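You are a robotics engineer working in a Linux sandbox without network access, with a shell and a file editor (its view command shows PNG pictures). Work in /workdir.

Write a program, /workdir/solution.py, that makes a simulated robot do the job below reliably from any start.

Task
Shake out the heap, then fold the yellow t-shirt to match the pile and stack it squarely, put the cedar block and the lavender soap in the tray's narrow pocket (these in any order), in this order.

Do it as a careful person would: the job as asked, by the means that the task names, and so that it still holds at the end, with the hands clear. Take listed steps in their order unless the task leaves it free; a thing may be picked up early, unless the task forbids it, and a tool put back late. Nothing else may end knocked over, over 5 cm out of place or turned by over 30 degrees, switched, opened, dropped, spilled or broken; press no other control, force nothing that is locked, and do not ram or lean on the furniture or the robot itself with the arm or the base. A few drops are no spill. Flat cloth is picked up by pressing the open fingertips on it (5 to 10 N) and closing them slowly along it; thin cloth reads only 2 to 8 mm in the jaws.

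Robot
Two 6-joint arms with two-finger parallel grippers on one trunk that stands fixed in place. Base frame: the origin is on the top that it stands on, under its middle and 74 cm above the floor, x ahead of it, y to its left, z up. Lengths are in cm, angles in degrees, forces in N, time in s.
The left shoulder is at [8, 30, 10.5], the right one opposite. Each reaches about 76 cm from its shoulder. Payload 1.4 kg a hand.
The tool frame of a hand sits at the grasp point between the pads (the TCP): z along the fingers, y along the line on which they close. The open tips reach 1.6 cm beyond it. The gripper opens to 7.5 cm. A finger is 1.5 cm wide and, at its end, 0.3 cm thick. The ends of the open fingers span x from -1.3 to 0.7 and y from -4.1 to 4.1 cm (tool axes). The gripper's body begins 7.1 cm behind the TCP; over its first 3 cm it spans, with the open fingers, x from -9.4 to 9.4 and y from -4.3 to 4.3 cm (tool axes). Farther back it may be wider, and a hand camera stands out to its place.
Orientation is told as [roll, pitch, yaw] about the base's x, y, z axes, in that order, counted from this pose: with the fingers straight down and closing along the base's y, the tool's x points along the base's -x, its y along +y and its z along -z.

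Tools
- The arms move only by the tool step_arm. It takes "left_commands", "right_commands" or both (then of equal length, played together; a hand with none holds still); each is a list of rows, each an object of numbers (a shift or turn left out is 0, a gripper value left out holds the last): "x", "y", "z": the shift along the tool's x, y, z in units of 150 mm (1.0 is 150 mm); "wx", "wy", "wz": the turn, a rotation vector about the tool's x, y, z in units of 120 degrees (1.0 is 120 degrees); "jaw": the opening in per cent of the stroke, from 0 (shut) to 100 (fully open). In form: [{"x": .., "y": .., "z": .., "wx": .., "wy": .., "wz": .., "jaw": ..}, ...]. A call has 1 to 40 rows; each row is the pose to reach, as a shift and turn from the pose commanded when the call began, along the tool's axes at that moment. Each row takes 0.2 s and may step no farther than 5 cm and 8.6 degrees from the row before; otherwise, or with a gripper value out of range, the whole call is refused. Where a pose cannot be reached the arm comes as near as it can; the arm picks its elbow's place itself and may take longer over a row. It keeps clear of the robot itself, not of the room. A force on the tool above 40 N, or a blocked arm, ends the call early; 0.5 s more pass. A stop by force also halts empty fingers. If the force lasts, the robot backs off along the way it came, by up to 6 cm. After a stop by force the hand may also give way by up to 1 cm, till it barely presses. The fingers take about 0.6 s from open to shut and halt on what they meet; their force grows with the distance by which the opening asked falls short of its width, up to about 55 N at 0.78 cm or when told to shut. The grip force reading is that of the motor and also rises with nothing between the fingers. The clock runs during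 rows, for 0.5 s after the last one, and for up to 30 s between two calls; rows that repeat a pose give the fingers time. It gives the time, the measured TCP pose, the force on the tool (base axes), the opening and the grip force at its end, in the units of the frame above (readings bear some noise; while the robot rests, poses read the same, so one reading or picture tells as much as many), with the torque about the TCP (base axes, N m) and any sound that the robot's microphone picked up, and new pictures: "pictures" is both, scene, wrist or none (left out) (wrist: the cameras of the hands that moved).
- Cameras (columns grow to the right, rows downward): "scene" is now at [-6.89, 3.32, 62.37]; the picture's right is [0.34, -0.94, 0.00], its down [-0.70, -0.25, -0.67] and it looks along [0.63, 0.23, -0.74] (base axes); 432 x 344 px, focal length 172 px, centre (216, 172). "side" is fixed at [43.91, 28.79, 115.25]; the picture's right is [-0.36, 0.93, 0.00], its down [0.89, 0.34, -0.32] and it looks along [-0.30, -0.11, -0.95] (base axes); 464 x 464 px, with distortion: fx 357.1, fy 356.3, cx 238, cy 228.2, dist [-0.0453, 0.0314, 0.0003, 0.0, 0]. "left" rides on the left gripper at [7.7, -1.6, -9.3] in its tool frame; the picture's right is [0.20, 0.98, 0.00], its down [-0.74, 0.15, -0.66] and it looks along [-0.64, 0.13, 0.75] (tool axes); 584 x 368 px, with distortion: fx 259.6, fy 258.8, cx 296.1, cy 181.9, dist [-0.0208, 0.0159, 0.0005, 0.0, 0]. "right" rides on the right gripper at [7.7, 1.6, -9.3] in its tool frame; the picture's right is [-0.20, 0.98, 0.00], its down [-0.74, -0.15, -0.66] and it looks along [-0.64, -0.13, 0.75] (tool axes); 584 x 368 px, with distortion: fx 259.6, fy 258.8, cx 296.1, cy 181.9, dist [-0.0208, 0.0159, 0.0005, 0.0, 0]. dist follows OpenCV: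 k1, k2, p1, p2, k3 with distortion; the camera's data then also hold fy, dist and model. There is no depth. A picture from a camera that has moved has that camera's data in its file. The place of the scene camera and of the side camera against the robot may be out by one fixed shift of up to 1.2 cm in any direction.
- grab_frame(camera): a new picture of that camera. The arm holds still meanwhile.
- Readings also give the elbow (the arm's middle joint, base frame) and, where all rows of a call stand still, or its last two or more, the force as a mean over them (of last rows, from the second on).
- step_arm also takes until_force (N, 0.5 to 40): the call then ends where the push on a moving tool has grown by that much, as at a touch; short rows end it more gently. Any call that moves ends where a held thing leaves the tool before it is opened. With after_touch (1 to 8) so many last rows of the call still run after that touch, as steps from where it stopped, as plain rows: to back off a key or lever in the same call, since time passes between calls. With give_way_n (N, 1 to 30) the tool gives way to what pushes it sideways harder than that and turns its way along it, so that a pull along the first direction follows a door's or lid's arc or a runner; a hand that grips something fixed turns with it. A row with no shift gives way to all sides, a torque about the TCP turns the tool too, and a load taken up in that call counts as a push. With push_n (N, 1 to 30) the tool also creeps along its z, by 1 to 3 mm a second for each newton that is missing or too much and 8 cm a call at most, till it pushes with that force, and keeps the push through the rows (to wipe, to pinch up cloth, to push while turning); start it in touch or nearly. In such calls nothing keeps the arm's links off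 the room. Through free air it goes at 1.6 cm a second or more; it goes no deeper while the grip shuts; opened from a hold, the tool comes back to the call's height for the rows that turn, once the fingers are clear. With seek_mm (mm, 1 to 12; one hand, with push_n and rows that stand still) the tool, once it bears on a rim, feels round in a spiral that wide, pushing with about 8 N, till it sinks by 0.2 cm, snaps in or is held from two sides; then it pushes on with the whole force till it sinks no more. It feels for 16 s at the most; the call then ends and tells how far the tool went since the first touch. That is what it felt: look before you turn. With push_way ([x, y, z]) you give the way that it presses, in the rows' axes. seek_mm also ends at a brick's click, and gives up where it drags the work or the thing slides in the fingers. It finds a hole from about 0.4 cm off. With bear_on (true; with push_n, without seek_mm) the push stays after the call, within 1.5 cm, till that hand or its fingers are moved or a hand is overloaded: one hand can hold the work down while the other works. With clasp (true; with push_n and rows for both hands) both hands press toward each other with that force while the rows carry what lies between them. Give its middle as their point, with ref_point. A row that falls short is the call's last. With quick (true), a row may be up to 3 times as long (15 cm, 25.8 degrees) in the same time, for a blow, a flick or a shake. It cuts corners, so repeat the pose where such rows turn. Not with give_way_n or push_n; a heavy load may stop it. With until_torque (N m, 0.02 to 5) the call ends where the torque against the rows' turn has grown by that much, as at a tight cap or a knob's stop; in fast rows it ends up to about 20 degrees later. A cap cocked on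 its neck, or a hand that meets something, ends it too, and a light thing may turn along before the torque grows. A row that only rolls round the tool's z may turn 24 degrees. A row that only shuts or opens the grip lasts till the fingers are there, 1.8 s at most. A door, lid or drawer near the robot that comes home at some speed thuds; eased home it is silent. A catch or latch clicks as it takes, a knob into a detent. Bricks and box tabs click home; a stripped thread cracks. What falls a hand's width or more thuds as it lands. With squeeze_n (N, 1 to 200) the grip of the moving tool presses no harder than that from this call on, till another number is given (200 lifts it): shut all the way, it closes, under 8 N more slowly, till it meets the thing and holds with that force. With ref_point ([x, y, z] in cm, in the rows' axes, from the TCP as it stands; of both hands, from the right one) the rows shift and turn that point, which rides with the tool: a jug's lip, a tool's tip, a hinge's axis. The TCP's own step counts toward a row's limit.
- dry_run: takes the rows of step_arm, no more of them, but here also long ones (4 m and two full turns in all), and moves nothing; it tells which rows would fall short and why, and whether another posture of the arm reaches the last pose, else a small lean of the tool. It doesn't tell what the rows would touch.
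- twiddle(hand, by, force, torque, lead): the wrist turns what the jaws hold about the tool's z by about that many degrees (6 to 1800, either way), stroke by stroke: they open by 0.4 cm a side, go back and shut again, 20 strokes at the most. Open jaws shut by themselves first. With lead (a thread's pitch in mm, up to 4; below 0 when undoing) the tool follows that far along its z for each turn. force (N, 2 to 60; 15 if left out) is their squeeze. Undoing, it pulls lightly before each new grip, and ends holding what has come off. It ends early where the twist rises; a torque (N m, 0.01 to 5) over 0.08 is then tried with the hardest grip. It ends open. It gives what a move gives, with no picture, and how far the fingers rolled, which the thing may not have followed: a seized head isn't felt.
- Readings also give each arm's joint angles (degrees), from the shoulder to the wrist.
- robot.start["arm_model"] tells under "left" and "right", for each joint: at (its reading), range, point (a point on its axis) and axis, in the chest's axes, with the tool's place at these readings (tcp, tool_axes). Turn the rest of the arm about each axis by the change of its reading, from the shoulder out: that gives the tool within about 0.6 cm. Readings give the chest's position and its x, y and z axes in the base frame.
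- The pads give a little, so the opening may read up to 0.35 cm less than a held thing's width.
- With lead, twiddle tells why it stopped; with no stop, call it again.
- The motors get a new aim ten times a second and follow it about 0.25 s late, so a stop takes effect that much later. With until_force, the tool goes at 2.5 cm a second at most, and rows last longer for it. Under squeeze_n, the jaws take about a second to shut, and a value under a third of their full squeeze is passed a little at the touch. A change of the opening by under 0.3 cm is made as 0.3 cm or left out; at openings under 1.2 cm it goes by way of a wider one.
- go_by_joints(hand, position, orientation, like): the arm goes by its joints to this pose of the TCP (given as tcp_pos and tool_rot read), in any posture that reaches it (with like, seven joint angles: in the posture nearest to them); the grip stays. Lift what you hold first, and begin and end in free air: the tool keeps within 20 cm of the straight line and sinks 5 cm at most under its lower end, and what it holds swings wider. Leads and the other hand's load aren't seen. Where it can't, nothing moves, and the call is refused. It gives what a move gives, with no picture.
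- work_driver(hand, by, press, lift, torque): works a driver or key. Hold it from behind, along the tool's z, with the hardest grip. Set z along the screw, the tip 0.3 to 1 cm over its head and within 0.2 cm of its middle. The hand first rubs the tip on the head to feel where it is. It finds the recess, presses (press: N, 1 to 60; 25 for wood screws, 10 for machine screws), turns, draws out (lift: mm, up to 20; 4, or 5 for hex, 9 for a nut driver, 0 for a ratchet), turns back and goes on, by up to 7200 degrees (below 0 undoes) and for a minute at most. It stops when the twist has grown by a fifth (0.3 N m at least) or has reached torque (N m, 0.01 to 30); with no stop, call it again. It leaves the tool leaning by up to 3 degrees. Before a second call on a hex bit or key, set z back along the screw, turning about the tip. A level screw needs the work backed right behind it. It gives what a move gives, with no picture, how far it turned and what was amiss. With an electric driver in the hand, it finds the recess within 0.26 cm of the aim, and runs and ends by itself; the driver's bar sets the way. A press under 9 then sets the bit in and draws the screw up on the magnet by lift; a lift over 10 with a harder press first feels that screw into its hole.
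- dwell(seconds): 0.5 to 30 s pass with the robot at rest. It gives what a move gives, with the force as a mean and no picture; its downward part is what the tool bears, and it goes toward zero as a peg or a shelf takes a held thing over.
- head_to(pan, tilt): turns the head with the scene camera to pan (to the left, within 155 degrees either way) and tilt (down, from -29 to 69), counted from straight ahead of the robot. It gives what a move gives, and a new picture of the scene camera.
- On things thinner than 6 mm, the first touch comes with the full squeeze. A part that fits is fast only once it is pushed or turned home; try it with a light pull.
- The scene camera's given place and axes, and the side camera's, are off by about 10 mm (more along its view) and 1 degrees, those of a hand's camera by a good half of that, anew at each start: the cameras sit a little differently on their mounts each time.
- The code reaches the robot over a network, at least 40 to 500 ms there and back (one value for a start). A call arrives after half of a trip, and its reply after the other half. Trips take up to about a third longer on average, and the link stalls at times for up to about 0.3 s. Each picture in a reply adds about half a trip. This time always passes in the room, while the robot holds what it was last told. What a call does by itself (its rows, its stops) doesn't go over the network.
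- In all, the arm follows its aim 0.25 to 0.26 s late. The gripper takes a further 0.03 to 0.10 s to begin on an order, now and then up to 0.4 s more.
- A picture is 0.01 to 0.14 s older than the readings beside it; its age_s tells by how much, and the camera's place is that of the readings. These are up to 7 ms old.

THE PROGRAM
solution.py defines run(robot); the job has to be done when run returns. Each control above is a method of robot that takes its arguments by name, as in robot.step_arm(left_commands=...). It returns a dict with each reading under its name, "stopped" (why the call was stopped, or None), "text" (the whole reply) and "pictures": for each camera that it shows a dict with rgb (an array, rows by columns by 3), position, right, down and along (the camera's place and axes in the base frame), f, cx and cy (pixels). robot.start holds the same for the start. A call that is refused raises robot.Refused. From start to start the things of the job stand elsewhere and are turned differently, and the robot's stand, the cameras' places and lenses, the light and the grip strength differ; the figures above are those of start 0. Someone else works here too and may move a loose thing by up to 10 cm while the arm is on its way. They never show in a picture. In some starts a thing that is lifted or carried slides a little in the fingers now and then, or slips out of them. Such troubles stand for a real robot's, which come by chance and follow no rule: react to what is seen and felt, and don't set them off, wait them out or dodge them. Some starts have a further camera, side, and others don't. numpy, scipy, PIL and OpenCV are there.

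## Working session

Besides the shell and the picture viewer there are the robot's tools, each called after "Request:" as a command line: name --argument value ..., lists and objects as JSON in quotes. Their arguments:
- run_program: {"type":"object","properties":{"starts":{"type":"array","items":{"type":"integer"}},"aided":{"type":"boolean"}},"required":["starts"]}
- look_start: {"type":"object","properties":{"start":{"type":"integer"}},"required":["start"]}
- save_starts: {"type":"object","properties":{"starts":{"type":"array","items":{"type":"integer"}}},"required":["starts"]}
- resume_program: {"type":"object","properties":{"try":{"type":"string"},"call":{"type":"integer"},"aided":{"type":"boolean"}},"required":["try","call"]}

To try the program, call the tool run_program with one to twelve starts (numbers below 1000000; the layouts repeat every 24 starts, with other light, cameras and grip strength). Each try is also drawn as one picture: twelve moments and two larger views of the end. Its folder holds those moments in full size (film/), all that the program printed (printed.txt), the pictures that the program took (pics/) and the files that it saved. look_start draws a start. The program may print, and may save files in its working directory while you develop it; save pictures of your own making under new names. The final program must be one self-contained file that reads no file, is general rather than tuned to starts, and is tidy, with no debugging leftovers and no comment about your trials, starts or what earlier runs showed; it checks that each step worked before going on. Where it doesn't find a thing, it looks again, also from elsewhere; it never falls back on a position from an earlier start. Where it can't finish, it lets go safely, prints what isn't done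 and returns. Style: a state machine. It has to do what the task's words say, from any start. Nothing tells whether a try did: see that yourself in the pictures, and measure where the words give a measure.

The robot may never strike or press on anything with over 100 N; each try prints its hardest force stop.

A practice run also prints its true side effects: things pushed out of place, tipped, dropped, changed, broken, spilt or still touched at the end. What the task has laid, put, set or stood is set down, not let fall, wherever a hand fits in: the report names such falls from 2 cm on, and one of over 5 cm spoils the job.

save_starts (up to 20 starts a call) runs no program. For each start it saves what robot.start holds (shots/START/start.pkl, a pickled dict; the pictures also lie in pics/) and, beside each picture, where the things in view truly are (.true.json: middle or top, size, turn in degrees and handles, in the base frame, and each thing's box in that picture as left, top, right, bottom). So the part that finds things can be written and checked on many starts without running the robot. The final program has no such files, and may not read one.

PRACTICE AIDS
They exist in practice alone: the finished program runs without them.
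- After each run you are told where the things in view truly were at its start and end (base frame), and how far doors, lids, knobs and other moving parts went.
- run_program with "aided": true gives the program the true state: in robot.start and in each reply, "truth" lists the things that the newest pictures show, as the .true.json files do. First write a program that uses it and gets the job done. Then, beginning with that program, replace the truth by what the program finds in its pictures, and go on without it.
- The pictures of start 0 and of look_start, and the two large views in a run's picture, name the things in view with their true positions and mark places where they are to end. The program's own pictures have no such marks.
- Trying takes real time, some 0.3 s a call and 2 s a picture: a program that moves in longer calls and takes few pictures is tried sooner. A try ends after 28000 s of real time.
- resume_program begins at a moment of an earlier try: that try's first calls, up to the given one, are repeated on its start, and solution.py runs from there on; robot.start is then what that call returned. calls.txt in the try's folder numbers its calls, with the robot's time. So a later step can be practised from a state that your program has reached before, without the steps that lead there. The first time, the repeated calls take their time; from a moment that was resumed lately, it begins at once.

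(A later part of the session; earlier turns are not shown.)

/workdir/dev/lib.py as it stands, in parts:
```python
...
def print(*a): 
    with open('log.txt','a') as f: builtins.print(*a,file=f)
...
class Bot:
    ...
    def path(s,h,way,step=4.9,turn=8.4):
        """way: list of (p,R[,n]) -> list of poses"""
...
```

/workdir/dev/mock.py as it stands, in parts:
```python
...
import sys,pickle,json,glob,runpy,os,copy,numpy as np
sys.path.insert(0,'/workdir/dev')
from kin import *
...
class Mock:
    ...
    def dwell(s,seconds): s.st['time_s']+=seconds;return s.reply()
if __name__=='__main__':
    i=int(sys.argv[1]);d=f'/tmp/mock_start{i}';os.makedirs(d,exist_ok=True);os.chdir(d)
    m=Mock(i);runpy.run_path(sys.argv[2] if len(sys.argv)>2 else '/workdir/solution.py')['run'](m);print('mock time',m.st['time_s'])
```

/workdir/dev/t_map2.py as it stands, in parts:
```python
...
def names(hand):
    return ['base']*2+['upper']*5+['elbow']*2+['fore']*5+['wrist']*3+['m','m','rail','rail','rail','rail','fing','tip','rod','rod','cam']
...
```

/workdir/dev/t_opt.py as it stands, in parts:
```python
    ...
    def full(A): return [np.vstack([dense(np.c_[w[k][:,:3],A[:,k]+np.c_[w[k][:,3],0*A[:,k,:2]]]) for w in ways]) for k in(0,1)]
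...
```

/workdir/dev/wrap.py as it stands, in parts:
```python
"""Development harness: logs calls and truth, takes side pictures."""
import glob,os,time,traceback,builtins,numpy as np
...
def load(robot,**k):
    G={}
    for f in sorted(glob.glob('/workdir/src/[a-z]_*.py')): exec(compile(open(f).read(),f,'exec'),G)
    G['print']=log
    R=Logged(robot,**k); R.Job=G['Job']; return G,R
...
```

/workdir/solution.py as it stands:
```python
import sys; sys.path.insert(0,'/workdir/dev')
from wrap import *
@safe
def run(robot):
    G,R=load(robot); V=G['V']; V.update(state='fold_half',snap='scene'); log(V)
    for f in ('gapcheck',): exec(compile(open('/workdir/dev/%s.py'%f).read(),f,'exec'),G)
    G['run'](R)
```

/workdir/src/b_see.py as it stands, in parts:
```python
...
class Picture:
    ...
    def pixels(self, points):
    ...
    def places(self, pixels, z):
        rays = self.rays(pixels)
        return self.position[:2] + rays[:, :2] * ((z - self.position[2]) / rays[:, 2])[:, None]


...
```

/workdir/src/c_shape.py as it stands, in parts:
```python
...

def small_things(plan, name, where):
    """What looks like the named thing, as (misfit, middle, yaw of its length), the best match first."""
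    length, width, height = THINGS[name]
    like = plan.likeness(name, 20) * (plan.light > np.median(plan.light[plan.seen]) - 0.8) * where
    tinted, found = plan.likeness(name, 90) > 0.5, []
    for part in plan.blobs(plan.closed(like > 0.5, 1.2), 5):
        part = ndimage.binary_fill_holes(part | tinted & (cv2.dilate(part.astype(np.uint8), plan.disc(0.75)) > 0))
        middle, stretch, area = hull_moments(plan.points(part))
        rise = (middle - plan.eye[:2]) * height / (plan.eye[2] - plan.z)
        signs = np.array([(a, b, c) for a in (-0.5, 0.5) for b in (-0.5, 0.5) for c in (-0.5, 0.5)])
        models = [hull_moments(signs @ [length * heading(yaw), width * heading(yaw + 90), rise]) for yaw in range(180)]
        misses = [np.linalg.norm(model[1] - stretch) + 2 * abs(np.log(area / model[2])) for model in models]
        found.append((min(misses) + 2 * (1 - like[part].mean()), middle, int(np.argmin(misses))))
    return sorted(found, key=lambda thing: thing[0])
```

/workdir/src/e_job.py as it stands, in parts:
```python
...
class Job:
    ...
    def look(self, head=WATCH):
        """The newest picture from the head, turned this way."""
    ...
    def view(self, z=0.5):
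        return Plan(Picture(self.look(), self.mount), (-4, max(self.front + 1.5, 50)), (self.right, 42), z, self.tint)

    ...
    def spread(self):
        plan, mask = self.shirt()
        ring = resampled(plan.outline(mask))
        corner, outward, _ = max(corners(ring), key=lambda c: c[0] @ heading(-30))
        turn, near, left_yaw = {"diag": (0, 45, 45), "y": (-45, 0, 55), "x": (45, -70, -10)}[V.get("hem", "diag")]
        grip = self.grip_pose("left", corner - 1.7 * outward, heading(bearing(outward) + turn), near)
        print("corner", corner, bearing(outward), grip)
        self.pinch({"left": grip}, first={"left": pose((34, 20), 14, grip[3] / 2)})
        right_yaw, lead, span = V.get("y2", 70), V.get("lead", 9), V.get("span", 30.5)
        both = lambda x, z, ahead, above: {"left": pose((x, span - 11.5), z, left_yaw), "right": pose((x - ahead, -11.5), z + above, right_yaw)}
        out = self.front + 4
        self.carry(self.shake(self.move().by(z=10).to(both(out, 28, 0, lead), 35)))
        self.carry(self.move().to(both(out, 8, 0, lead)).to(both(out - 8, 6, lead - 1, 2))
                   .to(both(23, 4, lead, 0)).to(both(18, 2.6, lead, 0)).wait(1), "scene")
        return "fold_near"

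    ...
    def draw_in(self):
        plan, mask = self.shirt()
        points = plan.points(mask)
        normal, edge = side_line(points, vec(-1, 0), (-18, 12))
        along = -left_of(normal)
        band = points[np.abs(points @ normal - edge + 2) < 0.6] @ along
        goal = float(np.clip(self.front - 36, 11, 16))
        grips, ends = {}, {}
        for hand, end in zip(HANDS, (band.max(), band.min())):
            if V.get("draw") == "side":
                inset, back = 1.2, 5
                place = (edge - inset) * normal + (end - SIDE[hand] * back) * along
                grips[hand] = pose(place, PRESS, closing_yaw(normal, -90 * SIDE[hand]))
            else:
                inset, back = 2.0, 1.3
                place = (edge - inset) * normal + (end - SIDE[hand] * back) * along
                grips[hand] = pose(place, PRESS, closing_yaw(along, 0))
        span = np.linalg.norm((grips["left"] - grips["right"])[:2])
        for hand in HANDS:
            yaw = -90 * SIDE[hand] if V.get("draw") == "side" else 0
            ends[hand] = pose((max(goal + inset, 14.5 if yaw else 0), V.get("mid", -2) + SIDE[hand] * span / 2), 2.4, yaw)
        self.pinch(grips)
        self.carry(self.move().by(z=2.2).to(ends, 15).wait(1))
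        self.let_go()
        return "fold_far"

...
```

```bash
cd /workdir; python3 - <<'E'
import json
print(json.dumps(json.load(open('shots/4/pics/000_side.true.json'))['things'])[:3000])
E
cat > dev/mock2.py <<'E'
"""Mock with drawn pictures: python3 mock2.py START  (checks logic, row limits, reach)"""
import sys; sys.path.insert(0,'/workdir/dev')
from mock import *
import cv2, cam
def shape(state,front):
    hx=min(front-5,37)
    if state=='spread': return [(hx,19.6),(hx,-11.6),(hx-26,-11.6),(hx-26,-17),(hx-34,-15),(hx-34,24),(hx-26,26),(hx-26,19.6)]
    if state=='fold_near': return [(15,23.5),(15,-3),(9,-6),(9,-13),(15,-16),(26,-19),(36,-19),(46,-16),(54,-13),(52,-6),(46.3,-3),(46.3,23.5)]
    if state=='draw_in': return [(21,23.5),(21,-17),(26,-19),(36,-19),(46,-16),(54,-13),(52,-6),(46.3,-3),(46.3,23.5)]
    g=float(os.environ.get('GX',np.clip(front-33,12.5,16))); dy=float(os.environ.get('DY',-4))
    if state=='fold_far': return [(g,20+dy),(g,-21+dy),(g+5,-22.5+dy),(g+15,-22.5+dy),(g+25,-20+dy),(g+33,-16+dy),(g+31,-9+dy),(g+25.3,-6+dy),(g+25.3,20+dy)]
    if state=='fold_half': return [(g,20+dy),(g,-22+dy),(g+18,-22+dy),(g+18,20+dy)]
    if state in('stack','flip'): return [(g,dy),(g,-22+dy),(g+19,-22+dy),(g+19,dy)]
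class M2(Mock):
    def __init__(s,i):
        Mock.__init__(s,i); s.pic=cam.load('/workdir/runs/009_start13/pics/003_scene.png')
    def patch(s,G):
        J=G['Job']; Box=G['Box']; view=J.view; T={t['name']:t for t in s.start['truth']}
        tray=[t for n,t in T.items() if 'tray' in n][0]; s.tray=np.array(tray.get('centre',tray.get('top'))[:2]); s.things={'block':np.array([30,-20.]),'soap':np.array([20,-22.])}
        def v(job,*a,**k):
            fr=sys._getframe(1);names=[]
            while fr:
                if fr.f_locals.get('self') is job: names.append(fr.f_code.co_name)
                fr=fr.f_back
            poly=shape(names[-1],job.front); job.look()
            if poly:
                P=G['Picture'](s.pic,job.mount); im=s.pic['rgb'].copy()
                col=im[tuple(P.pixels([20,-12,0])[::-1].astype(int))].astype(float)
                cv2.fillPoly(im,[P.pixels([(10,40,0),(52,40,0),(52,-40,0),(10,-40,0)]).astype(np.int32)],col.tolist())
                cv2.fillPoly(im,[(P.pixels(np.c_[poly,np.full(len(poly),.5)])*8).astype(np.int32)],np.clip(col*np.exp([.29,0,-.57])*1.2,0,255).tolist(),shift=3)
                job.arms.reading=dict(job.arms.reading,pictures={'scene':dict(s.pic,rgb=im)})
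            return view(job,*a,**k)
        J.view=v
        J.find_pile=lambda job,*a,**k: Box(s.tray+(3.4,0),2.,G['PILE'],1)
        J.find_tray=lambda job,*a,**k: Box(s.tray.copy(),2.,G['TRAY'],1)
        slide=J.slide_tray
        def sl(job,tray,places,yaw): slide(job,tray,places,yaw); s.tray=np.array(places[-1],float)
        J.slide_tray=sl
        J.find=lambda job,name:(s.things[name],20)
        put=J.put
        def pt(job,hand,place,yaws): put(job,hand,place,yaws); s.things[s.held]=np.array(place,float)
        J.put=pt
        def small(plan,name,where): s.held=name; s.width=3.3; return [(0,s.things[name],20)]
        G['small_things']=small
        take=J.take
        def tk(job,hand,name,*a,**k):
            try: return take(job,hand,name,*a,**k)
            except G['Trouble'] as e:
                if 'missed' not in str(e): raise
                return 0
        J.take=tk
        G['Plan'].greenest=lambda p,g=G['Plan'].greenest: g(p) if p.seen.any() else np.zeros(2)
    def reply(s,pics=()):
        s.st['stopped']=None
        r=Mock.reply(s,[p for p in pics if p!='scene'])
        if 'scene' in pics: r['pictures']['scene']=s.pic
        return r
    def grab_frame(s,camera): return {'pictures':s.reply([camera])['pictures'],'text':''}
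    def step_arm(s,**k):
        r=Mock.step_arm(s,**k); r['left_finger_force']=r['right_finger_force']=50; return r
    def dry_run(s,**k): return {'text':'ok'}
if __name__=='__main__':
    i=int(sys.argv[1]);d=f'/tmp/mock_start{i}';os.makedirs(d,exist_ok=True);os.chdir(d)
    if os.path.exists('log.txt'): os.remove('log.txt')
    m=M2(i);runpy.run_path(sys.argv[2] if len(sys.argv)>2 else '/workdir/solution.py')['run'](m);print('mock time',m.st['time_s'])
E
sed -i "s/    G\['print'\]=log/    G['print']=log\n    if type(robot).__name__=='M2': robot.patch(G)/" dev/wrap.py
GX=12.3 DY=-3.6 python3 dev/mock2.py 196; cut -c1-220 /tmp/mock_start196/log.txt
```

```text
[{"name": "yellow t-shirt", "centre": [24.5, 0.6, 3.2], "corners": [[35.8, 0.2, 0.4], [15.3, 9.4, 0.8], [13.7, 0.5, 0.2], [35.1, -5.5, 0.3]], "top_z": 11.1, "own_corners": [[31.5, 4.3, 0.1], [25.3, 0.6, 0.1], [15.9, 7.5, 0.1], [32.7, -4.1, 0.1]], "lies_open": 0.21, "neck": [16.0, -0.8, 0.5], "box": [154, 246, 216, 315]}, {"name": "cedar block", "centre": [32.2, -18.3, 1.0], "size": [5.0, 3.2, 2.0], "yaw": 82.0, "tilt": 0, "foot_top_z": [0.0, 2.0], "box": [109, 280, 128, 296]}, {"name": "tray's narrow pocket", "top": [9.9, 58.2, 0.4], "size": [24.0, 5.4], "yaw": 90.0}, {"name": "lavender soap", "centre": [24.0, -23.9, 1.0], "size": [5.6, 3.4, 2.0], "yaw": 102.0, "tilt": 0, "foot_top_z": [0.0, 2.0], "box": [100, 252, 120, 265]}, {"name": "folded t-shirt", "centre": [27.5, 58.3, 3.6], "size": [18.9, 22.9, 2.1], "yaw": 90.0, "tilt": 0, "foot_top_z": [2.6, 4.7], "box": [330, 296, 397, 379]}, {"name": "folded t-shirt", "centre": [26.7, 58.2, 1.5], "size": [18.9, 22.9, 2.1], "yaw": 89.0, "tilt": 0, "foot_top_z": [0.3, 2.7], "box": [327, 295, 382, 364]}, {"name": "drawer tray", "centre": [24.1, 58.1, 1.3], "size": [25.5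, 35.0, 2.6], "yaw": 90.0, "tilt": 0, "foot_top_z": [0.0, 2.6], "box": [310, 259, 413, 396]}]
mock time 146.2
{'state': 'fold_half', 'snap': 'scene'}
[1] step survey t=1.7 real=0 | l [24.0,42.0,15.0] [0,0,0] F[1,-1,0] o7.5 g50 | r [24.0,-42.0,15.0] [0,0,0] F[0,0,-1] o7.5 g50
[2] go_b survey t=3.2 real=0 | l [24.0,42.0,15.0] [0,0,0] F[1,-1,0] o7.5 g0
[3] go_b survey t=4.7 real=0 | r [24.0,-42.0,15.0] [0,0,0] F[0,0,-1] o7.5 g0
[4] head survey/look t=5.9 real=0
half -25.61797098014276 16.159186478193067 -0.1843682789040848 {'left': array([28.74156103, 15.6159585 ]), 'right': array([13.48692874, 15.36738334])} {'left': array([ 28.77689047, -22.21800931]), 'right': array([ 13.520
   gap 2.8 row 11 own 1.9 row 6 of 19
[5] step fold_half/pinch t=10.4 real=0 | l [29.4,15.7,0.7] [0,25,5] F[1,-1,0] o0.5 g50 | r [12.7,14.9,0.7] [0,-33,30] F[0,0,-1] o0.5 g50
[6] step fold_half/follow/carry t=14.1 real=0 | l [29.0,-21.2,3.9] [-38,-12,-30] F[1,-1,0] o0.5 g50 | r [13.5,-22.0,3.9] [-6,0,4] F[0,0,-1] o0.5 g50
   shirt [[[31.5,4.3,0.1],[25.3,0.6,0.1],[15.9,7.5,0.1],[32.7,-4.1,0.1]],'neck',[16.0,-0.8,0.5],'open',0.21,'top',11.1]
   gap 4.4 row 0 own -0.6 row 4 of 5
[8] step fold_half t=15.8 real=0 | l [29.0,-23.5,3.9] [-38,-12,-30] F[1,-1,0] o2.5 g50 | r [13.5,-24.3,3.9] [-6,0,4] F[0,0,-1] o2.5 g50
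   gap 4.4 row 0 own 0.5 row 0 of 2
[9] step fold_half t=16.9 real=0 | l [29.5,-23.5,7.9] [-39,-14,-29] F[1,-1,0] o2.5 g50 | r [14.0,-24.3,7.9] [-6,0,4] F[0,0,-1] o2.5 g50
[10] step fold_half/aside t=20.2 real=0 | l [24.0,42.0,15.0] [0,0,0] F[1,-1,0] o2.5 g50 | r [24.0,-42.0,15.0] [0,0,0] F[0,0,-1] o2.5 g50
   shirt [[[31.5,4.3,0.1],[25.3,0.6,0.1],[15.9,7.5,0.1],[32.7,-4.1,0.1]],'neck',[16.0,-0.8,0.5],'open',0.21,'top',11.1]
[12] step fetch_tray/tray_view t=22.5 real=0 | l [27.0,-10.0,16.0] [-8,-12,-29] F[1,-1,0] o2.5 g50
[13] head fetch_tray/tray_view/look t=23.7 real=0
   shirt [[[31.5,4.3,0.1],[25.3,0.6,0.1],[15.9,7.5,0.1],[32.7,-4.1,0.1]],'neck',[16.0,-0.8,0.5],'open',0.21,'top',11.1]
far Box(middle=array([13.3, 58.2]), yaw=2.0, size=array([22.9, 18.9]), contrast=1) Box(middle=array([ 9.9, 58.2]), yaw=2.0, size=array([35. , 25.5]), contrast=1)
[15] step fetch_tray/slide_tray t=27.2 real=0 | l [11.9,45.1,2.4] [0,0,2] F[1,-1,0] o4.2 g50
[16] step fetch_tray/slide_tray t=29.1 real=0 | l [11.8,45.8,2.4] [0,0,2] F[1,-1,0] o0.5 g50
[17] step fetch_tray/slide_tray t=35.6 real=0 | l [31.5,3.5,2.4] [0,0,0] F[1,-1,0] o0.5 g50
[18] step fetch_tray/slide_tray t=38.5 real=1 | l [31.5,3.5,13.4] [0,0,0] F[1,-1,0] o3.0 g50
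[19] step fetch_tray/aside t=40.2 real=1 | l [24.0,42.0,15.0] [0,0,0] F[1,-1,0] o3.0 g50
   shirt [[[31.5,4.3,0.1],[25.3,0.6,0.1],[15.9,7.5,0.1],[32.7,-4.1,0.1]],'neck',[16.0,-0.8,0.5],'open',0.21,'top',11.1]
[21] head stack/look t=41.4 real=1
   shirt [[[31.5,4.3,0.1],[25.3,0.6,0.1],[15.9,7.5,0.1],[32.7,-4.1,0.1]],'neck',[16.0,-0.8,0.5],'open',0.21,'top',11.1]
mid Box(middle=array([33.4, 16. ]), yaw=2.0, size=array([22.9, 18.9]), contrast=1) Box(middle=array([33.4, 16. ]), yaw=2.0, size=array([22.9, 18.9]), contrast=1) Box(middle=array([30., 16.]), yaw=2.0, size=array([35. , 2
packet 21.499999975014568 18.74999998125 [21.37499996 -4.48542904] -1.5148071875852048e-15
[23] step stack/pinch t=45.5 real=1 | l [29.8,-4.2,0.7] [-8,25,10] F[1,-1,0] o0.5 g50 | r [13.0,-4.7,0.7] [0,-24,22] F[0,0,-1] o0.5 g50
[24] step stack/follow/carry t=50.8 real=1 | l [17.6,23.8,27.3] [-42,-9,73] F[1,-1,0] o0.5 g50 | r [19.3,6.5,27.3] [5,-31,87] F[0,0,-1] o0.5 g50
   shirt [[[31.5,4.3,0.1],[25.3,0.6,0.1],[15.9,7.5,0.1],[32.7,-4.1,0.1]],'neck',[16.0,-0.8,0.5],'open',0.21,'top',11.1]
[26] step stack/follow/carry t=54.9 real=1 | l [42.4,25.1,8.3] [8,25,84] F[1,-1,0] o0.5 g50 | r [42.6,7.5,8.3] [0,-25,87] F[0,0,-1] o0.5 g50
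   shirt [[[31.5,4.3,0.1],[25.3,0.6,0.1],[15.9,7.5,0.1],[32.7,-4.1,0.1]],'neck',[16.0,-0.8,0.5],'open',0.21,'top',11.1]
[28] step stack/aside t=59.4 real=1 | l [24.0,42.0,15.0] [0,0,0] F[1,-1,0] o4.0 g50 | r [24.0,-42.0,15.0] [0,0,0] F[0,0,-1] o4.0 g50
   shirt [[[31.5,4.3,0.1],[25.3,0.6,0.1],[15.9,7.5,0.1],[32.7,-4.1,0.1]],'neck',[16.0,-0.8,0.5],'open',0.21,'top',11.1]
[30] step return_tray/slide_tray t=62.3 real=1 | l [32.0,2.9,2.4] [0,0,2] F[1,-1,0] o4.2 g50
[31] step return_tray/slide_tray t=64.2 real=1 | l [31.9,3.6,2.4] [0,0,2] F[1,-1,0] o0.5 g50
[32] step return_tray/slide_tray t=70.7 real=1 | l [11.8,45.8,2.4] [0,0,2] F[1,-1,0] o0.5 g50
[33] step return_tray/slide_tray t=73.6 real=1 | l [11.8,45.8,13.4] [0,0,2] F[1,-1,0] o3.0 g50
[34] step return_tray/tray_view t=76.1 real=1 | l [27.0,-10.0,16.0] [-8,-12,-29] F[1,-1,0] o3.0 g50
[35] head return_tray/tray_view/look t=77.3 real=1
   shirt [[[31.5,4.3,0.1],[25.3,0.6,0.1],[15.9,7.5,0.1],[32.7,-4.1,0.1]],'neck',[16.0,-0.8,0.5],'open',0.21,'top',11.1]
back Box(middle=array([30., 16.]), yaw=2.0, size=array([35. , 25.5]), contrast=1) Box(middle=array([ 9.9, 58.2]), yaw=2.0, size=array([35. , 25.5]), contrast=1)
[37] step return_tray/aside t=79.6 real=1 | l [24.0,42.0,15.0] [0,0,0] F[1,-1,0] o3.0 g50
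   shirt [[[31.5,4.3,0.1],[25.3,0.6,0.1],[15.9,7.5,0.1],[32.7,-4.1,0.1]],'neck',[16.0,-0.8,0.5],'open',0.21,'top',11.1]
[40] step stow/take t=81.1 real=1 | r [30.0,-20.0,10.9] [0,0,20] F[0,0,-1] o7.5 g50
take block [ 30. -20.] 20 [(0, array([ 30., -20.]), 20)]
[41] step stow/take t=84.0 real=1 | r [30.0,-20.0,1.9] [0,0,20] F[0,0,-1] o0.5 g50
[43] step stow/put/bring t=87.5 real=1 | r [28.0,4.0,1.9] [0,0,90] F[0,0,-1] o0.5 g50
[44] step stow/put/let_go/aside t=91.0 real=1 | r [24.0,-42.0,15.0] [0,0,0] F[0,0,-1] o2.5 g50
   shirt [[[31.5,4.3,0.1],[25.3,0.6,0.1],[15.9,7.5,0.1],[32.7,-4.1,0.1]],'neck',[16.0,-0.8,0.5],'open',0.21,'top',11.1]
[47] step stow/take t=92.7 real=1 | l [28.0,4.0,10.9] [0,-15,-70] F[1,-1,0] o7.5 g50
take block [28.  4.] 20 [(0, array([28.,  4.]), 20)]
[48] step stow/take t=95.6 real=1 | l [28.0,4.0,1.9] [0,-15,-70] F[1,-1,0] o0.5 g50
   gap 26.5 row 22 own -7.2 row 26 of 40
[49] step stow/bring t=104.3 real=1 | l [-3.8,43.9,6.2] [28,2,4] F[1,-1,0] o0.5 g50
[50] step stow/bring t=107.2 real=1 | l [-4.5,63.7,6.4] [0,-15,2] F[1,-1,0] o0.5 g50
[52] step stow/bring t=109.1 real=1 | l [-4.5,63.7,2.2] [0,-15,2] F[1,-1,0] o0.5 g50
[53] step stow t=111.4 real=1 | l [-4.5,63.7,13.2] [1,-15,2] F[1,-1,0] o2.0 g50
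[54] step stow/aside t=113.1 real=1 | l [24.0,42.0,15.0] [0,0,0] F[1,-1,0] o2.0 g50
   shirt [[[31.5,4.3,0.1],[25.3,0.6,0.1],[15.9,7.5,0.1],[32.7,-4.1,0.1]],'neck',[16.0,-0.8,0.5],'open',0.21,'top',11.1]
[57] step stow/take t=114.6 real=1 | r [20.0,-22.0,10.9] [0,0,20] F[0,0,-1] o7.5 g50
take soap [ 20. -22.] 20 [(0, array([ 20., -22.]), 20)]
   gap 44.4 row 5 own -0.9 row 3 of 11
[58] step stow/take t=117.5 real=1 | r [20.0,-22.0,1.9] [0,0,20] F[0,0,-1] o0.5 g50
   gap 19.2 row 9 own 0.2 row 0 of 14
[60] step stow/put/bring t=121.0 real=1 | r [28.0,4.0,1.9] [0,0,90] F[0,0,-1] o0.5 g50
[61] step stow/put/let_go/aside t=124.5 real=1 | r [24.0,-42.0,15.0] [0,0,0] F[0,0,-1] o2.5 g50
   shirt [[[31.5,4.3,0.1],[25.3,0.6,0.1],[15.9,7.5,0.1],[32.7,-4.1,0.1]],'neck',[16.0,-0.8,0.5],'open',0.21,'top',11.1]
[64] step stow/take t=126.2 real=1 | l [28.0,4.0,10.9] [0,-15,-70] F[1,-1,0] o7.5 g50
take soap [28.  4.] 20 [(0, array([28.,  4.]), 20)]
[65] step stow/take t=129.1 real=1 | l [28.0,4.0,1.9] [0,-15,-70] F[1,-1,0] o0.5 g50
   gap 26.5 row 22 own -7.2 row 26 of 40
[66] step stow/bring t=137.8 real=1 | l [-3.8,43.6,6.2] [29,3,5] F[1,-1,0] o0.5 g50
[67] step stow/bring t=140.3 real=2 | l [-4.2,54.7,6.4] [0,-15,2] F[1,-1,0] o0.5 g50
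[69] step stow/bring t=142.2 real=2 | l [-4.2,54.7,2.2] [0,-15,2] F[1,-1,0] o0.5 g50
[70] step stow t=144.5 real=2 | l [-4.2,54.7,13.2] [0,-15,2] F[1,-1,0] o2.0 g50
[71] step stow/aside t=146.2 real=2 | l [24.0,42.0,15.0] [0,0,0] F[1,-1,0] o2.0 g50
   shirt [[[31.5,4.3,0.1],[25.3,0.6,0.1],[15.9,7.5,0.1],[32.7,-4.1,0.1]],'neck',[16.0,-0.8,0.5],'open',0.21,'top',11.1]MOCK: falls short left 13.4 [-3.80870894 43.88340276  6.4       ] [55.73728667 22.87190485  6.39498012] [-113.84943221  -87.          167.63492351   72.50242409   88.18164931
 -117.        ]
MOCK: falls short left 2.1 [-3.83146985 44.53519015  6.4       ] [  0.91085149 -14.40771388   1.76879725] [-124.04025506  -19.15448352  133.17827854   72.99961733   77.38582707
 -117.        ]
MOCK: falls short left 14.1 [-3.80593773 43.80404576  6.4       ] [56.62225021 23.24388207  6.69360323] [-113.93530732  -87.          167.27551313   73.83342656   88.20697252
 -117.        ]
MOCK: falls short left 2.3 [-3.81967528 44.19743768  6.4       ] [  2.14373962 -13.59962139   1.47040774] [-124.59451852  -21.35828812  134.55507167   72.50455383   77.48501242
 -117.        ]
```

```bash
cd /workdir; sed -i "s/if 'tray' in n/if n=='drawer tray'/" dev/mock2.py; GX=12.3 DY=-3.6 python3 dev/mock2.py 196; grep -v shirt /tmp/mock_start196/log.txt | cut -c1-150 | sed -n 12,70p; python3 - <<'E'
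import json
for i in range(24):
    T={t['name']:t for t in json.load(open(f'shots/{i}/pics/000_side.true.json'))['things']}
    print(i,T['drawer tray']['centre'],T['drawer tray']['yaw'],T["tray's narrow pocket"]['top'] if "tray's narrow pocket" in T else None, T['cedar block']['centre'][:2],T['lavender soap']['centre'][:2],T['yellow t-shirt']['centre'][:2])
E
```

```text
mock time 130.4
   gap 4.4 row 0 own 0.5 row 0 of 2
[9] step fold_half t=16.9 real=1 | l [29.5,-23.5,7.9] [-39,-14,-29] F[1,-1,0] o2.5 g50 | r [14.0,-24.3,7.9] [-6,0,4] F[0,0,-1] o2.5 g50
[10] step fold_half/aside t=20.2 real=1 | l [24.0,42.0,15.0] [0,0,0] F[1,-1,0] o2.5 g50 | r [24.0,-42.0,15.0] [0,0,0] F[0,0,-1] o2.5 g50
[12] step fetch_tray/tray_view t=22.5 real=1 | l [27.0,-10.0,16.0] [-8,-12,-29] F[1,-1,0] o2.5 g50
[13] head fetch_tray/tray_view/look t=23.7 real=1
far Box(middle=array([27.5, 58.1]), yaw=2.0, size=array([22.9, 18.9]), contrast=1) Box(middle=array([24.1, 58.1]), yaw=2.0, size=array([35. , 25.5]), 
[15] step fetch_tray/slide_tray t=27.0 real=1 | l [26.1,45.0,2.4] [0,0,2] F[1,-1,0] o4.2 g50
[16] step fetch_tray/slide_tray t=28.9 real=1 | l [26.0,45.7,2.4] [0,0,2] F[1,-1,0] o0.5 g50
[17] step fetch_tray/slide_tray t=34.2 real=1 | l [31.5,3.5,2.4] [0,0,0] F[1,-1,0] o0.5 g50
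[18] step fetch_tray/slide_tray t=37.1 real=1 | l [31.5,3.5,13.4] [0,0,0] F[1,-1,0] o3.0 g50
[19] step fetch_tray/aside t=38.8 real=1 | l [24.0,42.0,15.0] [0,0,0] F[1,-1,0] o3.0 g50
[21] head stack/look t=40.0 real=1
mid Box(middle=array([33.4, 16. ]), yaw=2.0, size=array([22.9, 18.9]), contrast=1) Box(middle=array([33.4, 16. ]), yaw=2.0, size=array([22.9, 18.9]), 
packet 21.499999975014568 18.74999998125 [21.37499996 -4.48542904] -1.5148071875852048e-15
[23] step stack/pinch t=44.1 real=1 | l [29.8,-4.2,0.7] [-8,25,10] F[1,-1,0] o0.5 g50 | r [13.0,-4.7,0.7] [0,-24,22] F[0,0,-1] o0.5 g50
[24] step stack/follow/carry t=49.4 real=1 | l [17.6,23.8,27.3] [-42,-9,73] F[1,-1,0] o0.5 g50 | r [19.3,6.5,27.3] [5,-31,87] F[0,0,-1] o0.5 g50
[26] step stack/follow/carry t=53.5 real=1 | l [42.4,25.1,8.3] [8,25,84] F[1,-1,0] o0.5 g50 | r [42.6,7.5,8.3] [0,-25,87] F[0,0,-1] o0.5 g50
[28] step stack/aside t=58.0 real=1 | l [24.0,42.0,15.0] [0,0,0] F[1,-1,0] o4.0 g50 | r [24.0,-42.0,15.0] [0,0,0] F[0,0,-1] o4.0 g50
[30] step return_tray/slide_tray t=60.9 real=1 | l [32.0,2.9,2.4] [0,0,2] F[1,-1,0] o4.2 g50
[31] step return_tray/slide_tray t=62.8 real=1 | l [31.9,3.6,2.4] [0,0,2] F[1,-1,0] o0.5 g50
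[32] step return_tray/slide_tray t=68.1 real=1 | l [26.0,45.7,2.4] [0,0,2] F[1,-1,0] o0.5 g50
[33] step return_tray/slide_tray t=71.0 real=1 | l [26.0,45.7,13.4] [0,0,2] F[1,-1,0] o3.0 g50
[34] step return_tray/tray_view t=73.1 real=1 | l [27.0,-10.0,16.0] [-8,-12,-29] F[1,-1,0] o3.0 g50
[35] head return_tray/tray_view/look t=74.3 real=1
back Box(middle=array([30., 16.]), yaw=2.0, size=array([35. , 25.5]), contrast=1) Box(middle=array([24.1, 58.1]), yaw=2.0, size=array([35. , 25.5]), c
[37] step return_tray/aside t=76.6 real=1 | l [24.0,42.0,15.0] [0,0,0] F[1,-1,0] o3.0 g50
[40] step stow/take t=78.1 real=1 | r [30.0,-20.0,10.9] [0,0,20] F[0,0,-1] o7.5 g50
take block [ 30. -20.] 20 [(0, array([ 30., -20.]), 20)]
[41] step stow/take t=81.0 real=1 | r [30.0,-20.0,1.9] [0,0,20] F[0,0,-1] o0.5 g50
[43] step stow/put/bring t=84.5 real=2 | r [28.0,4.0,1.9] [0,0,90] F[0,0,-1] o0.5 g50
[44] step stow/put/let_go/aside t=88.0 real=2 | r [24.0,-42.0,15.0] [0,0,0] F[0,0,-1] o2.5 g50
[47] step stow/take t=89.7 real=2 | l [28.0,4.0,10.9] [0,-15,-70] F[1,-1,0] o7.5 g50
take block [28.  4.] 20 [(0, array([28.,  4.]), 20)]
[48] step stow/take t=92.6 real=2 | l [28.0,4.0,1.9] [0,-15,-70] F[1,-1,0] o0.5 g50
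   gap 30.0 row 0 own -0.5 row 10 of 24
[49] step stow/bring t=98.1 real=2 | l [9.7,63.6,6.4] [0,-15,2] F[1,-1,0] o0.5 g50
[51] step stow/bring t=100.0 real=2 | l [9.7,63.6,2.2] [0,-15,2] F[1,-1,0] o0.5 g50
[52] step stow t=102.3 real=2 | l [9.7,63.6,13.2] [0,-15,2] F[1,-1,0] o2.0 g50
[53] step stow/aside t=103.8 real=2 | l [24.0,42.0,15.0] [0,0,0] F[1,-1,0] o2.0 g50
[56] step stow/take t=105.3 real=2 | r [20.0,-22.0,10.9] [0,0,20] F[0,0,-1] o7.5 g50
take soap [ 20. -22.] 20 [(0, array([ 20., -22.]), 20)]
   gap 44.4 row 5 own -0.9 row 3 of 11
[57] step stow/take t=108.2 real=2 | r [20.0,-22.0,1.9] [0,0,20] F[0,0,-1] o0.5 g50
   gap 19.2 row 9 own 0.2 row 0 of 14
[59] step stow/put/bring t=111.7 real=2 | r [28.0,4.0,1.9] [0,0,90] F[0,0,-1] o0.5 g50
[60] step stow/put/let_go/aside t=115.2 real=2 | r [24.0,-42.0,15.0] [0,0,0] F[0,0,-1] o2.5 g50
[63] step stow/take t=116.9 real=2 | l [28.0,4.0,10.9] [0,-15,-70] F[1,-1,0] o7.5 g50
take soap [28.  4.] 20 [(0, array([28.,  4.]), 20)]
[64] step stow/take t=119.8 real=2 | l [28.0,4.0,1.9] [0,-15,-70] F[1,-1,0] o0.5 g50
   gap 30.0 row 0 own -0.5 row 10 of 22
[65] step stow/bring t=124.9 real=2 | l [10.0,54.6,6.4] [0,-15,2] F[1,-1,0] o0.5 g50
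[67] step stow/bring t=126.8 real=2 | l [10.0,54.6,2.2] [0,-15,2] F[1,-1,0] o0.5 g50
[68] step stow t=129.1 real=2 | l [10.0,54.6,13.2] [0,-15,2] F[1,-1,0] o2.0 g50
[69] step stow/aside t=130.4 real=2 | l [24.0,42.0,15.0] [0,0,0] F[1,-1,0] o2.0 g50
0 [30.5, 63.0, 1.3] 90.0 [16.3, 63.0, 0.4] [36.3, -16.6] [28.9, -13.7] [27.8, 14.9]
1 [30.5, 63.0, 1.3] 90.0 [16.3, 63.0, 0.4] [36.6, -17.8] [26.5, -16.6] [36.9, 11.7]
2 [15.5, 63.0, 1.3] 90.0 [1.3, 63.0, 0.4] [23.2, -14.5] [13.6, -18.6] [13.9, 5.1]
3 [27.4, 63.6, 1.3] 92.0 [13.2, 63.1, 0.4] [38.6, -17.5] [28.6, -15.5] [37.3, 10.1]
4 [24.1, 58.1, 1.3] 90.0 [9.9, 58.2, 0.4] [32.2, -18.3] [24.0, -23.9] [24.5, 0.6]
5 [24.9, 58.4, 1.3] 91.0 [10.7, 58.2, 0.4] [33.6, -22.3] [22.1, -19.7] [22.5, 1.1]
6 [22.6, 58.9, 1.3] 91.0 [8.4, 58.7, 0.4] [26.1, -18.9] [18.1, -24.0] [14.8, 3.4]
7 [25.5, 58.0, 1.3] 90.0 [11.3, 58.0, 0.4] [34.1, -22.0] [20.8, -22.2] [19.6, 3.9]
8 [27.5, 53.1, 1.3] 90.0 [13.3, 53.0, 0.4] [36.6, -24.4] [28.6, -26.4] [35.0, -0.3]
9 [30.5, 63.0, 1.3] 90.0 [16.3, 63.0, 0.4] [39.7, -13.0] [27.1, -13.1] [33.5, 8.4]
10 [25.5, 58.0, 1.3] 90.0 [11.3, 58.0, 0.4] [33.4, -19.1] [21.2, -22.2] [21.2, 0.7]
11 [30.7, 53.7, 1.3] 90.0 [16.5, 53.6, 0.4] [37.1, -24.0] [29.6, -27.1] [34.6, -2.6]
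12 [30.0, 43.8, 1.3] 89.0 [15.8, 44.0, 0.4] [39.6, -33.1] [28.3, -35.6] [28.9, -11.4]
13 [30.5, 53.0, 1.3] 90.0 [16.3, 53.0, 0.4] [37.9, -25.5] [28.1, -23.2] [30.5, -0.4]
14 [26.7, 53.9, 1.3] 89.0 [12.5, 54.1, 0.4] [36.5, -26.5] [26.8, -27.1] [30.9, -0.4]
15 [24.3, 58.0, 1.3] 91.0 [10.1, 57.9, 0.4] [32.8, -21.9] [21.1, -23.1] [22.7, 6.5]
16 [22.2, 58.9, 1.3] 86.0 [8.0, 59.8, 0.4] [31.0, -21.0] [22.6, -23.2] [21.7, 0.8]
17 [27.2, 63.9, 1.3] 88.0 [13.0, 64.5, 0.4] [37.2, -17.1] [29.3, -15.1] [25.6, 12.6]
18 [25.6, 58.6, 1.3] 90.0 [11.4, 58.5, 0.4] [32.0, -19.9] [22.3, -21.9] [20.5, 2.6]
19 [15.5, 63.0, 1.3] 90.0 [1.3, 63.0, 0.4] [22.8, -15.7] [14.6, -17.6] [18.6, 9.1]
20 [25.5, 58.0, 1.3] 90.0 [11.3, 58.0, 0.4] [34.6, -18.4] [22.0, -20.5] [17.0, 6.7]
21 [25.5, 58.0, 1.3] 90.0 [11.3, 58.0, 0.4] [33.8, -22.5] [24.0, -22.9] [18.5, 2.8]
22 [25.9, 63.6, 1.3] 88.0 [11.7, 64.2, 0.4] [31.6, -18.8] [23.7, -17.4] [29.7, 8.7]
23 [26.1, 58.3, 1.3] 91.0 [11.9, 58.0, 0.4] [32.9, -22.5] [23.5, -23.9] [20.8, 2.1]
```

Request:
resume_program --try "015_start196" --call 71 --aided true

```text
start 196: the program ran to its end; ended at 205 s after 27 calls; force stops 1, the hardest at 50 N; side effects: drawer tray was pushed out of place; drawer tray is still touched; picture: runs/021_start196/film.png
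truly, at the start (base frame, cm): yellow t-shirt middle [24.5, 0.6, 3.2], its own corners (two of the hem, then the upper outer ends) [[31.5, 4.3, 0.1], [25.3, 0.6, 0.1], [15.9, 7.5, 0.1], [32.7, -4.1, 0.1]], the middle of its top edge [16.0, -0.8, 0.5], 21% lying open; cedar block middle [32.2, -18.3, 1.0], turned 82.0 degrees; tray's narrow pocket top [9.9, 58.2, 0.4], turned 90.0 degrees; lavender soap middle [24.0, -23.9, 1.0], turned 102.0 degrees; folded t-shirt middle [27.5, 58.3, 3.6], turned 90.0 degrees; folded t-shirt middle [26.7, 58.2, 1.5], turned 89.0 degrees; drawer tray middle [24.1, 58.1, 1.3], turned 90.0 degrees
truly, at the end (base frame, cm): yellow t-shirt middle [20.5, -6.2, 1.0], its own corners (two of the hem, then the upper outer ends) [[19.3, 5.7, 1.8], [22.0, -0.2, 2.7], [16.3, -15.2, 2.3], [23.2, -16.4, 0.7]], the middle of its top edge [21.7, -23.8, 0.2], 40% lying open; cedar block middle [36.2, -34.8, 1.0], turned 93.0 degrees; tray's narrow pocket top [8.0, 53.7, 9.1], turned 87.0 degrees; lavender soap middle [26.2, -35.0, 1.0], turned 109.0 degrees; folded t-shirt middle [24.5, 53.8, 11.6], turned 85.0 degrees; drawer tray middle [22.1, 53.2, 11.2], turned 87.0 degrees; folded t-shirt middle [25.0, 53.8, 13.7], turned 86.0 degrees
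EXC Trouble('the pile is not in view')
```

```bash
cd /workdir; cut -c1-260 runs/021_start196/log.txt; ls runs/021_start196/pics
```

```text
{'state': 'fold_half', 'snap': 'scene'}
[1] step survey t=161.5 real=2 | l [24.1,42.0,15.5] [0,-1,0] F[1,0,1] o3.01 g0 | r [24.0,-42.1,15.4] [0,0,0] F[2,0,2] o2.98 g0
[2] go_b survey t=162.4 real=3 | l [24.0,42.0,15.2] [0,0,0] F[2,0,0] o3.01 g0
[3] go_b survey t=163.4 real=5 | r [24.0,-42.0,15.1] [0,0,0] F[1,-1,2] o2.98 g0
[4] head survey/look t=164.7 real=6
half -25.47011976583472 16.747779818522613 -0.02016639896492478 {'left': array([27.96442623, 16.94427282]), 'right': array([13.20718546, 15.71684425])} {'left': array([ 28.83639617, -22.29480208]), 'right': array([ 14.03861946, -21.73933785])}
   gap 2.9 row 11 own 1.8 row 6 of 19
[5] step fold_half/pinch t=170.8 real=38 | l [28.4,16.7,2.4] [-1,26,6] F[2,0,8] o0.21 g55 | r [13.0,15.9,2.9] [1,-36,30] F[0,-2,7] o0.39 g55
[6] step fold_half/follow/carry t=172.8 real=56 | l [28.6,6.1,12.0] [-19,16,-3] F[-2,0,1] o0.2 g55 | r [12.9,7.2,10.8] [8,-33,19] F[0,3,1] o0.38 g55
   > right hand out of reach, approached as far as the arm can: row 5 (row 5: the arm would meet the robot's body; short by 2.8 cm and 2.0 degrees)
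   shirt [[[18.0,7.7,8.2],[24.0,6.1,11.1],[16.4,-14.9,2.3],[23.3,-16.3,0.7]],'neck',[21.6,-23.7,0.2],'open',0.39,'top',11.3]
A hand fell short of its way.
   gap -2.2 row 7 own 1.0 row 0 of 9
[8] step fold_half t=176.1 real=74 | l [28.6,3.5,12.1] [-1,0,-4] F[-1,1,-1] o2.51 g0 | r [12.6,4.4,10.2] [-1,1,18] F[1,5,1] o2.48 g0
   gap -2.9 row 1 own 6.3 row 0 of 2
[9] step fold_half t=177.4 real=75 | l [29.2,3.3,15.3] [-3,-1,-3] F[4,-4,1] o2.51 g0 | r [13.1,4.4,14.2] [0,1,18] F[0,0,-1] o2.48 g0
   gap -2.0 row 0 own 4.4 row 7 of 13
[10] step fold_half/aside t=178.4 real=78 | l [30.1,2.8,16.0] [-4,-3,-5] F[-4,2,-3] o2.51 g0 | r [13.2,4.4,14.3] [1,0,18] F[2,5,2] o2.48 g0
   > right hand out of reach, approached as far as the arm can: row 1 (row 1: the arm would meet the other arm; short by 4.1 cm and 3.0 degrees)
   shirt [[[19.2,9.3,2.1],[21.5,1.9,3.3],[16.4,-14.9,2.3],[23.3,-16.3,0.7]],'neck',[21.6,-23.7,0.2],'open',0.43,'top',5.2]
   gap -0.8 row 0 own 6.8 row 0 of 1
[12] step fold_half/aside t=180.0 real=80 | l [31.7,3.0,16.9] [-5,-5,-6] F[-3,2,-3] o2.51 g0
   gap -2.3 row 0 own 8.3 row 0 of 1
[13] step fold_half/aside t=181.0 real=81 | r [14.0,4.3,15.2] [2,0,19] F[-3,1,-3] o2.48 g0
[14] go_b fold_half/aside t=182.5 real=83 STOP:stopped (right hand): the force on the tool passed its limit at 50 N (the readings are from after the stop) (hand on the other arm); the commanded pose is now the measured one | r [20.2,-0.8,16.0] [14,-6,24] F[-5,
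   > stops so far: 1, the hardest at 50 N
   > stopped (right hand): the force on the tool passed its limit at 50 N (the readings are from after the stop) (hand on the other arm); the commanded pose is now the measured one
[15] go_b fold_half/aside t=184.2 real=85 | l [24.4,42.3,15.0] [1,0,0] F[1,0,0] o2.51 g0
   > stops so far: 1, the hardest at 50 N
   gap -4.5 row 6 own 5.0 row 1 of 8
[16] step fetch_tray/tray_view t=186.0 real=86 | l [26.2,11.0,15.9] [-1,0,-17] F[-1,5,-3] o2.51 g0
   > left hand out of reach, approached as far as the arm can: row 5 (row 5: the arm would meet the other arm; short by 4.5 cm and 3.0 degrees)
   > stops so far: 1, the hardest at 50 N
[17] head fetch_tray/tray_view/look t=187.9 real=89
   > the left forearm leant on something, up to 4 N
   > stops so far: 1, the hardest at 50 N
   shirt [[[19.2,9.3,2.1],[21.5,1.9,3.3],[16.4,-14.9,2.3],[23.3,-16.3,0.7]],'neck',[21.6,-23.7,0.2],'open',0.43,'top',5.2]
far Box(middle=array([27.87583124, 58.63636849]), yaw=np.float64(0.25), size=array([20.6, 16.9]), contrast=np.float32(0.25974628)) Box(middle=array([24.36192834, 57.82427291]), yaw=np.float64(-0.5), size=array([35. , 25.5]), contrast=np.float32(0.12872276))
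[19] step fetch_tray/slide_tray t=191.6 real=93 | l [26.6,44.4,2.8] [1,-1,-2] F[-1,1,2] o4.2 g0
   > the left forearm leant on something, up to 4 N
   > stops so far: 1, the hardest at 50 N
[20] step fetch_tray/slide_tray t=193.5 real=96 | l [26.5,44.6,2.7] [0,-1,0] F[0,0,2] o0.49 g55
   > stops so far: 1, the hardest at 50 N
   gap 0.2 row 21 own 9.2 row 8 of 23
[21] step fetch_tray/slide_tray t=198.5 real=111 | l [30.8,6.3,3.0] [3,3,-2] F[-3,9,2] o0.49 g55
   > left hand out of reach, approached as far as the arm can: row 21 (row 21: the arm would meet the other arm; short by 0.8 cm and 0.0 degrees)
   > the left forearm leant on something, up to 6 N
   > stops so far: 1, the hardest at 50 N
   gap -1.9 row 12 own 14.7 row 0 of 13
[22] step fetch_tray/slide_tray t=199.5 real=116 | l [30.8,6.3,3.0] [3,3,-2] F[-3,8,2] o0.48 g55
   > left hand out of reach, approached as far as the arm can: row 1 (row 1: the arm would meet the other arm; short by 0.7 cm and 4.0 degrees)
   > the left forearm leant on something, up to 5 N
   > stops so far: 1, the hardest at 50 N
[23] step fetch_tray/aside t=201.3 real=127 | l [28.4,39.1,12.1] [-7,-14,6] F[8,-1,-5] o0.5 g55
   > the left forearm leant on something, up to 5 N
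   > stops so far: 1, the hardest at 50 N
   shirt [[[19.3,5.7,1.8],[22.0,-0.2,2.7],[16.3,-15.2,2.3],[23.2,-16.4,0.7]],'neck',[21.7,-23.8,0.2],'open',0.4,'top',5.7]
[25] go_b fetch_tray/aside t=202.9 real=134 | l [24.0,40.4,14.0] [-5,0,1] F[-3,-2,-7] o0.48 g55
   > stops so far: 1, the hardest at 50 N
[26] head stack/view/look t=204.8 real=138
   > stops so far: 1, the hardest at 50 N
   shirt [[[19.3,5.7,1.8],[22.0,-0.2,2.7],[16.3,-15.2,2.3],[23.2,-16.4,0.7]],'neck',[21.7,-23.8,0.2],'open',0.4,'top',5.7]
Traceback (most recent call last):
  File "/workdir/dev/wrap.py", line 43, in g
    try: f(robot)
         ~^^^^^^^
  File "solution.py", line 7, in run
    G['run'](R)
    ~~~~~~~~^^^
  File "/workdir/src/e_job.py", line 448, in run
    state = getattr(job, state)()
  File "/workdir/src/e_job.py", line 374, in stack
    pile = self.find_pile(plan)
  File "/workdir/src/e_job.py", line 95, in find_pile
    raise Trouble("the pile is not in view")
Trouble: the pile is not in view

093_side.json
093_side.png
097_scene.json
097_scene.png
099_scene.json
099_scene.png
100_side.json
100_side.png
103_scene.json
103_scene.png
104_side.json
104_side.png
110_scene.json
110_scene.png
111_side.json
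111_side.png
117_scene.json
117_scene.png
118_side.json
118_side.png
120_scene.json
120_scene.png
121_side.json
121_side.png
```

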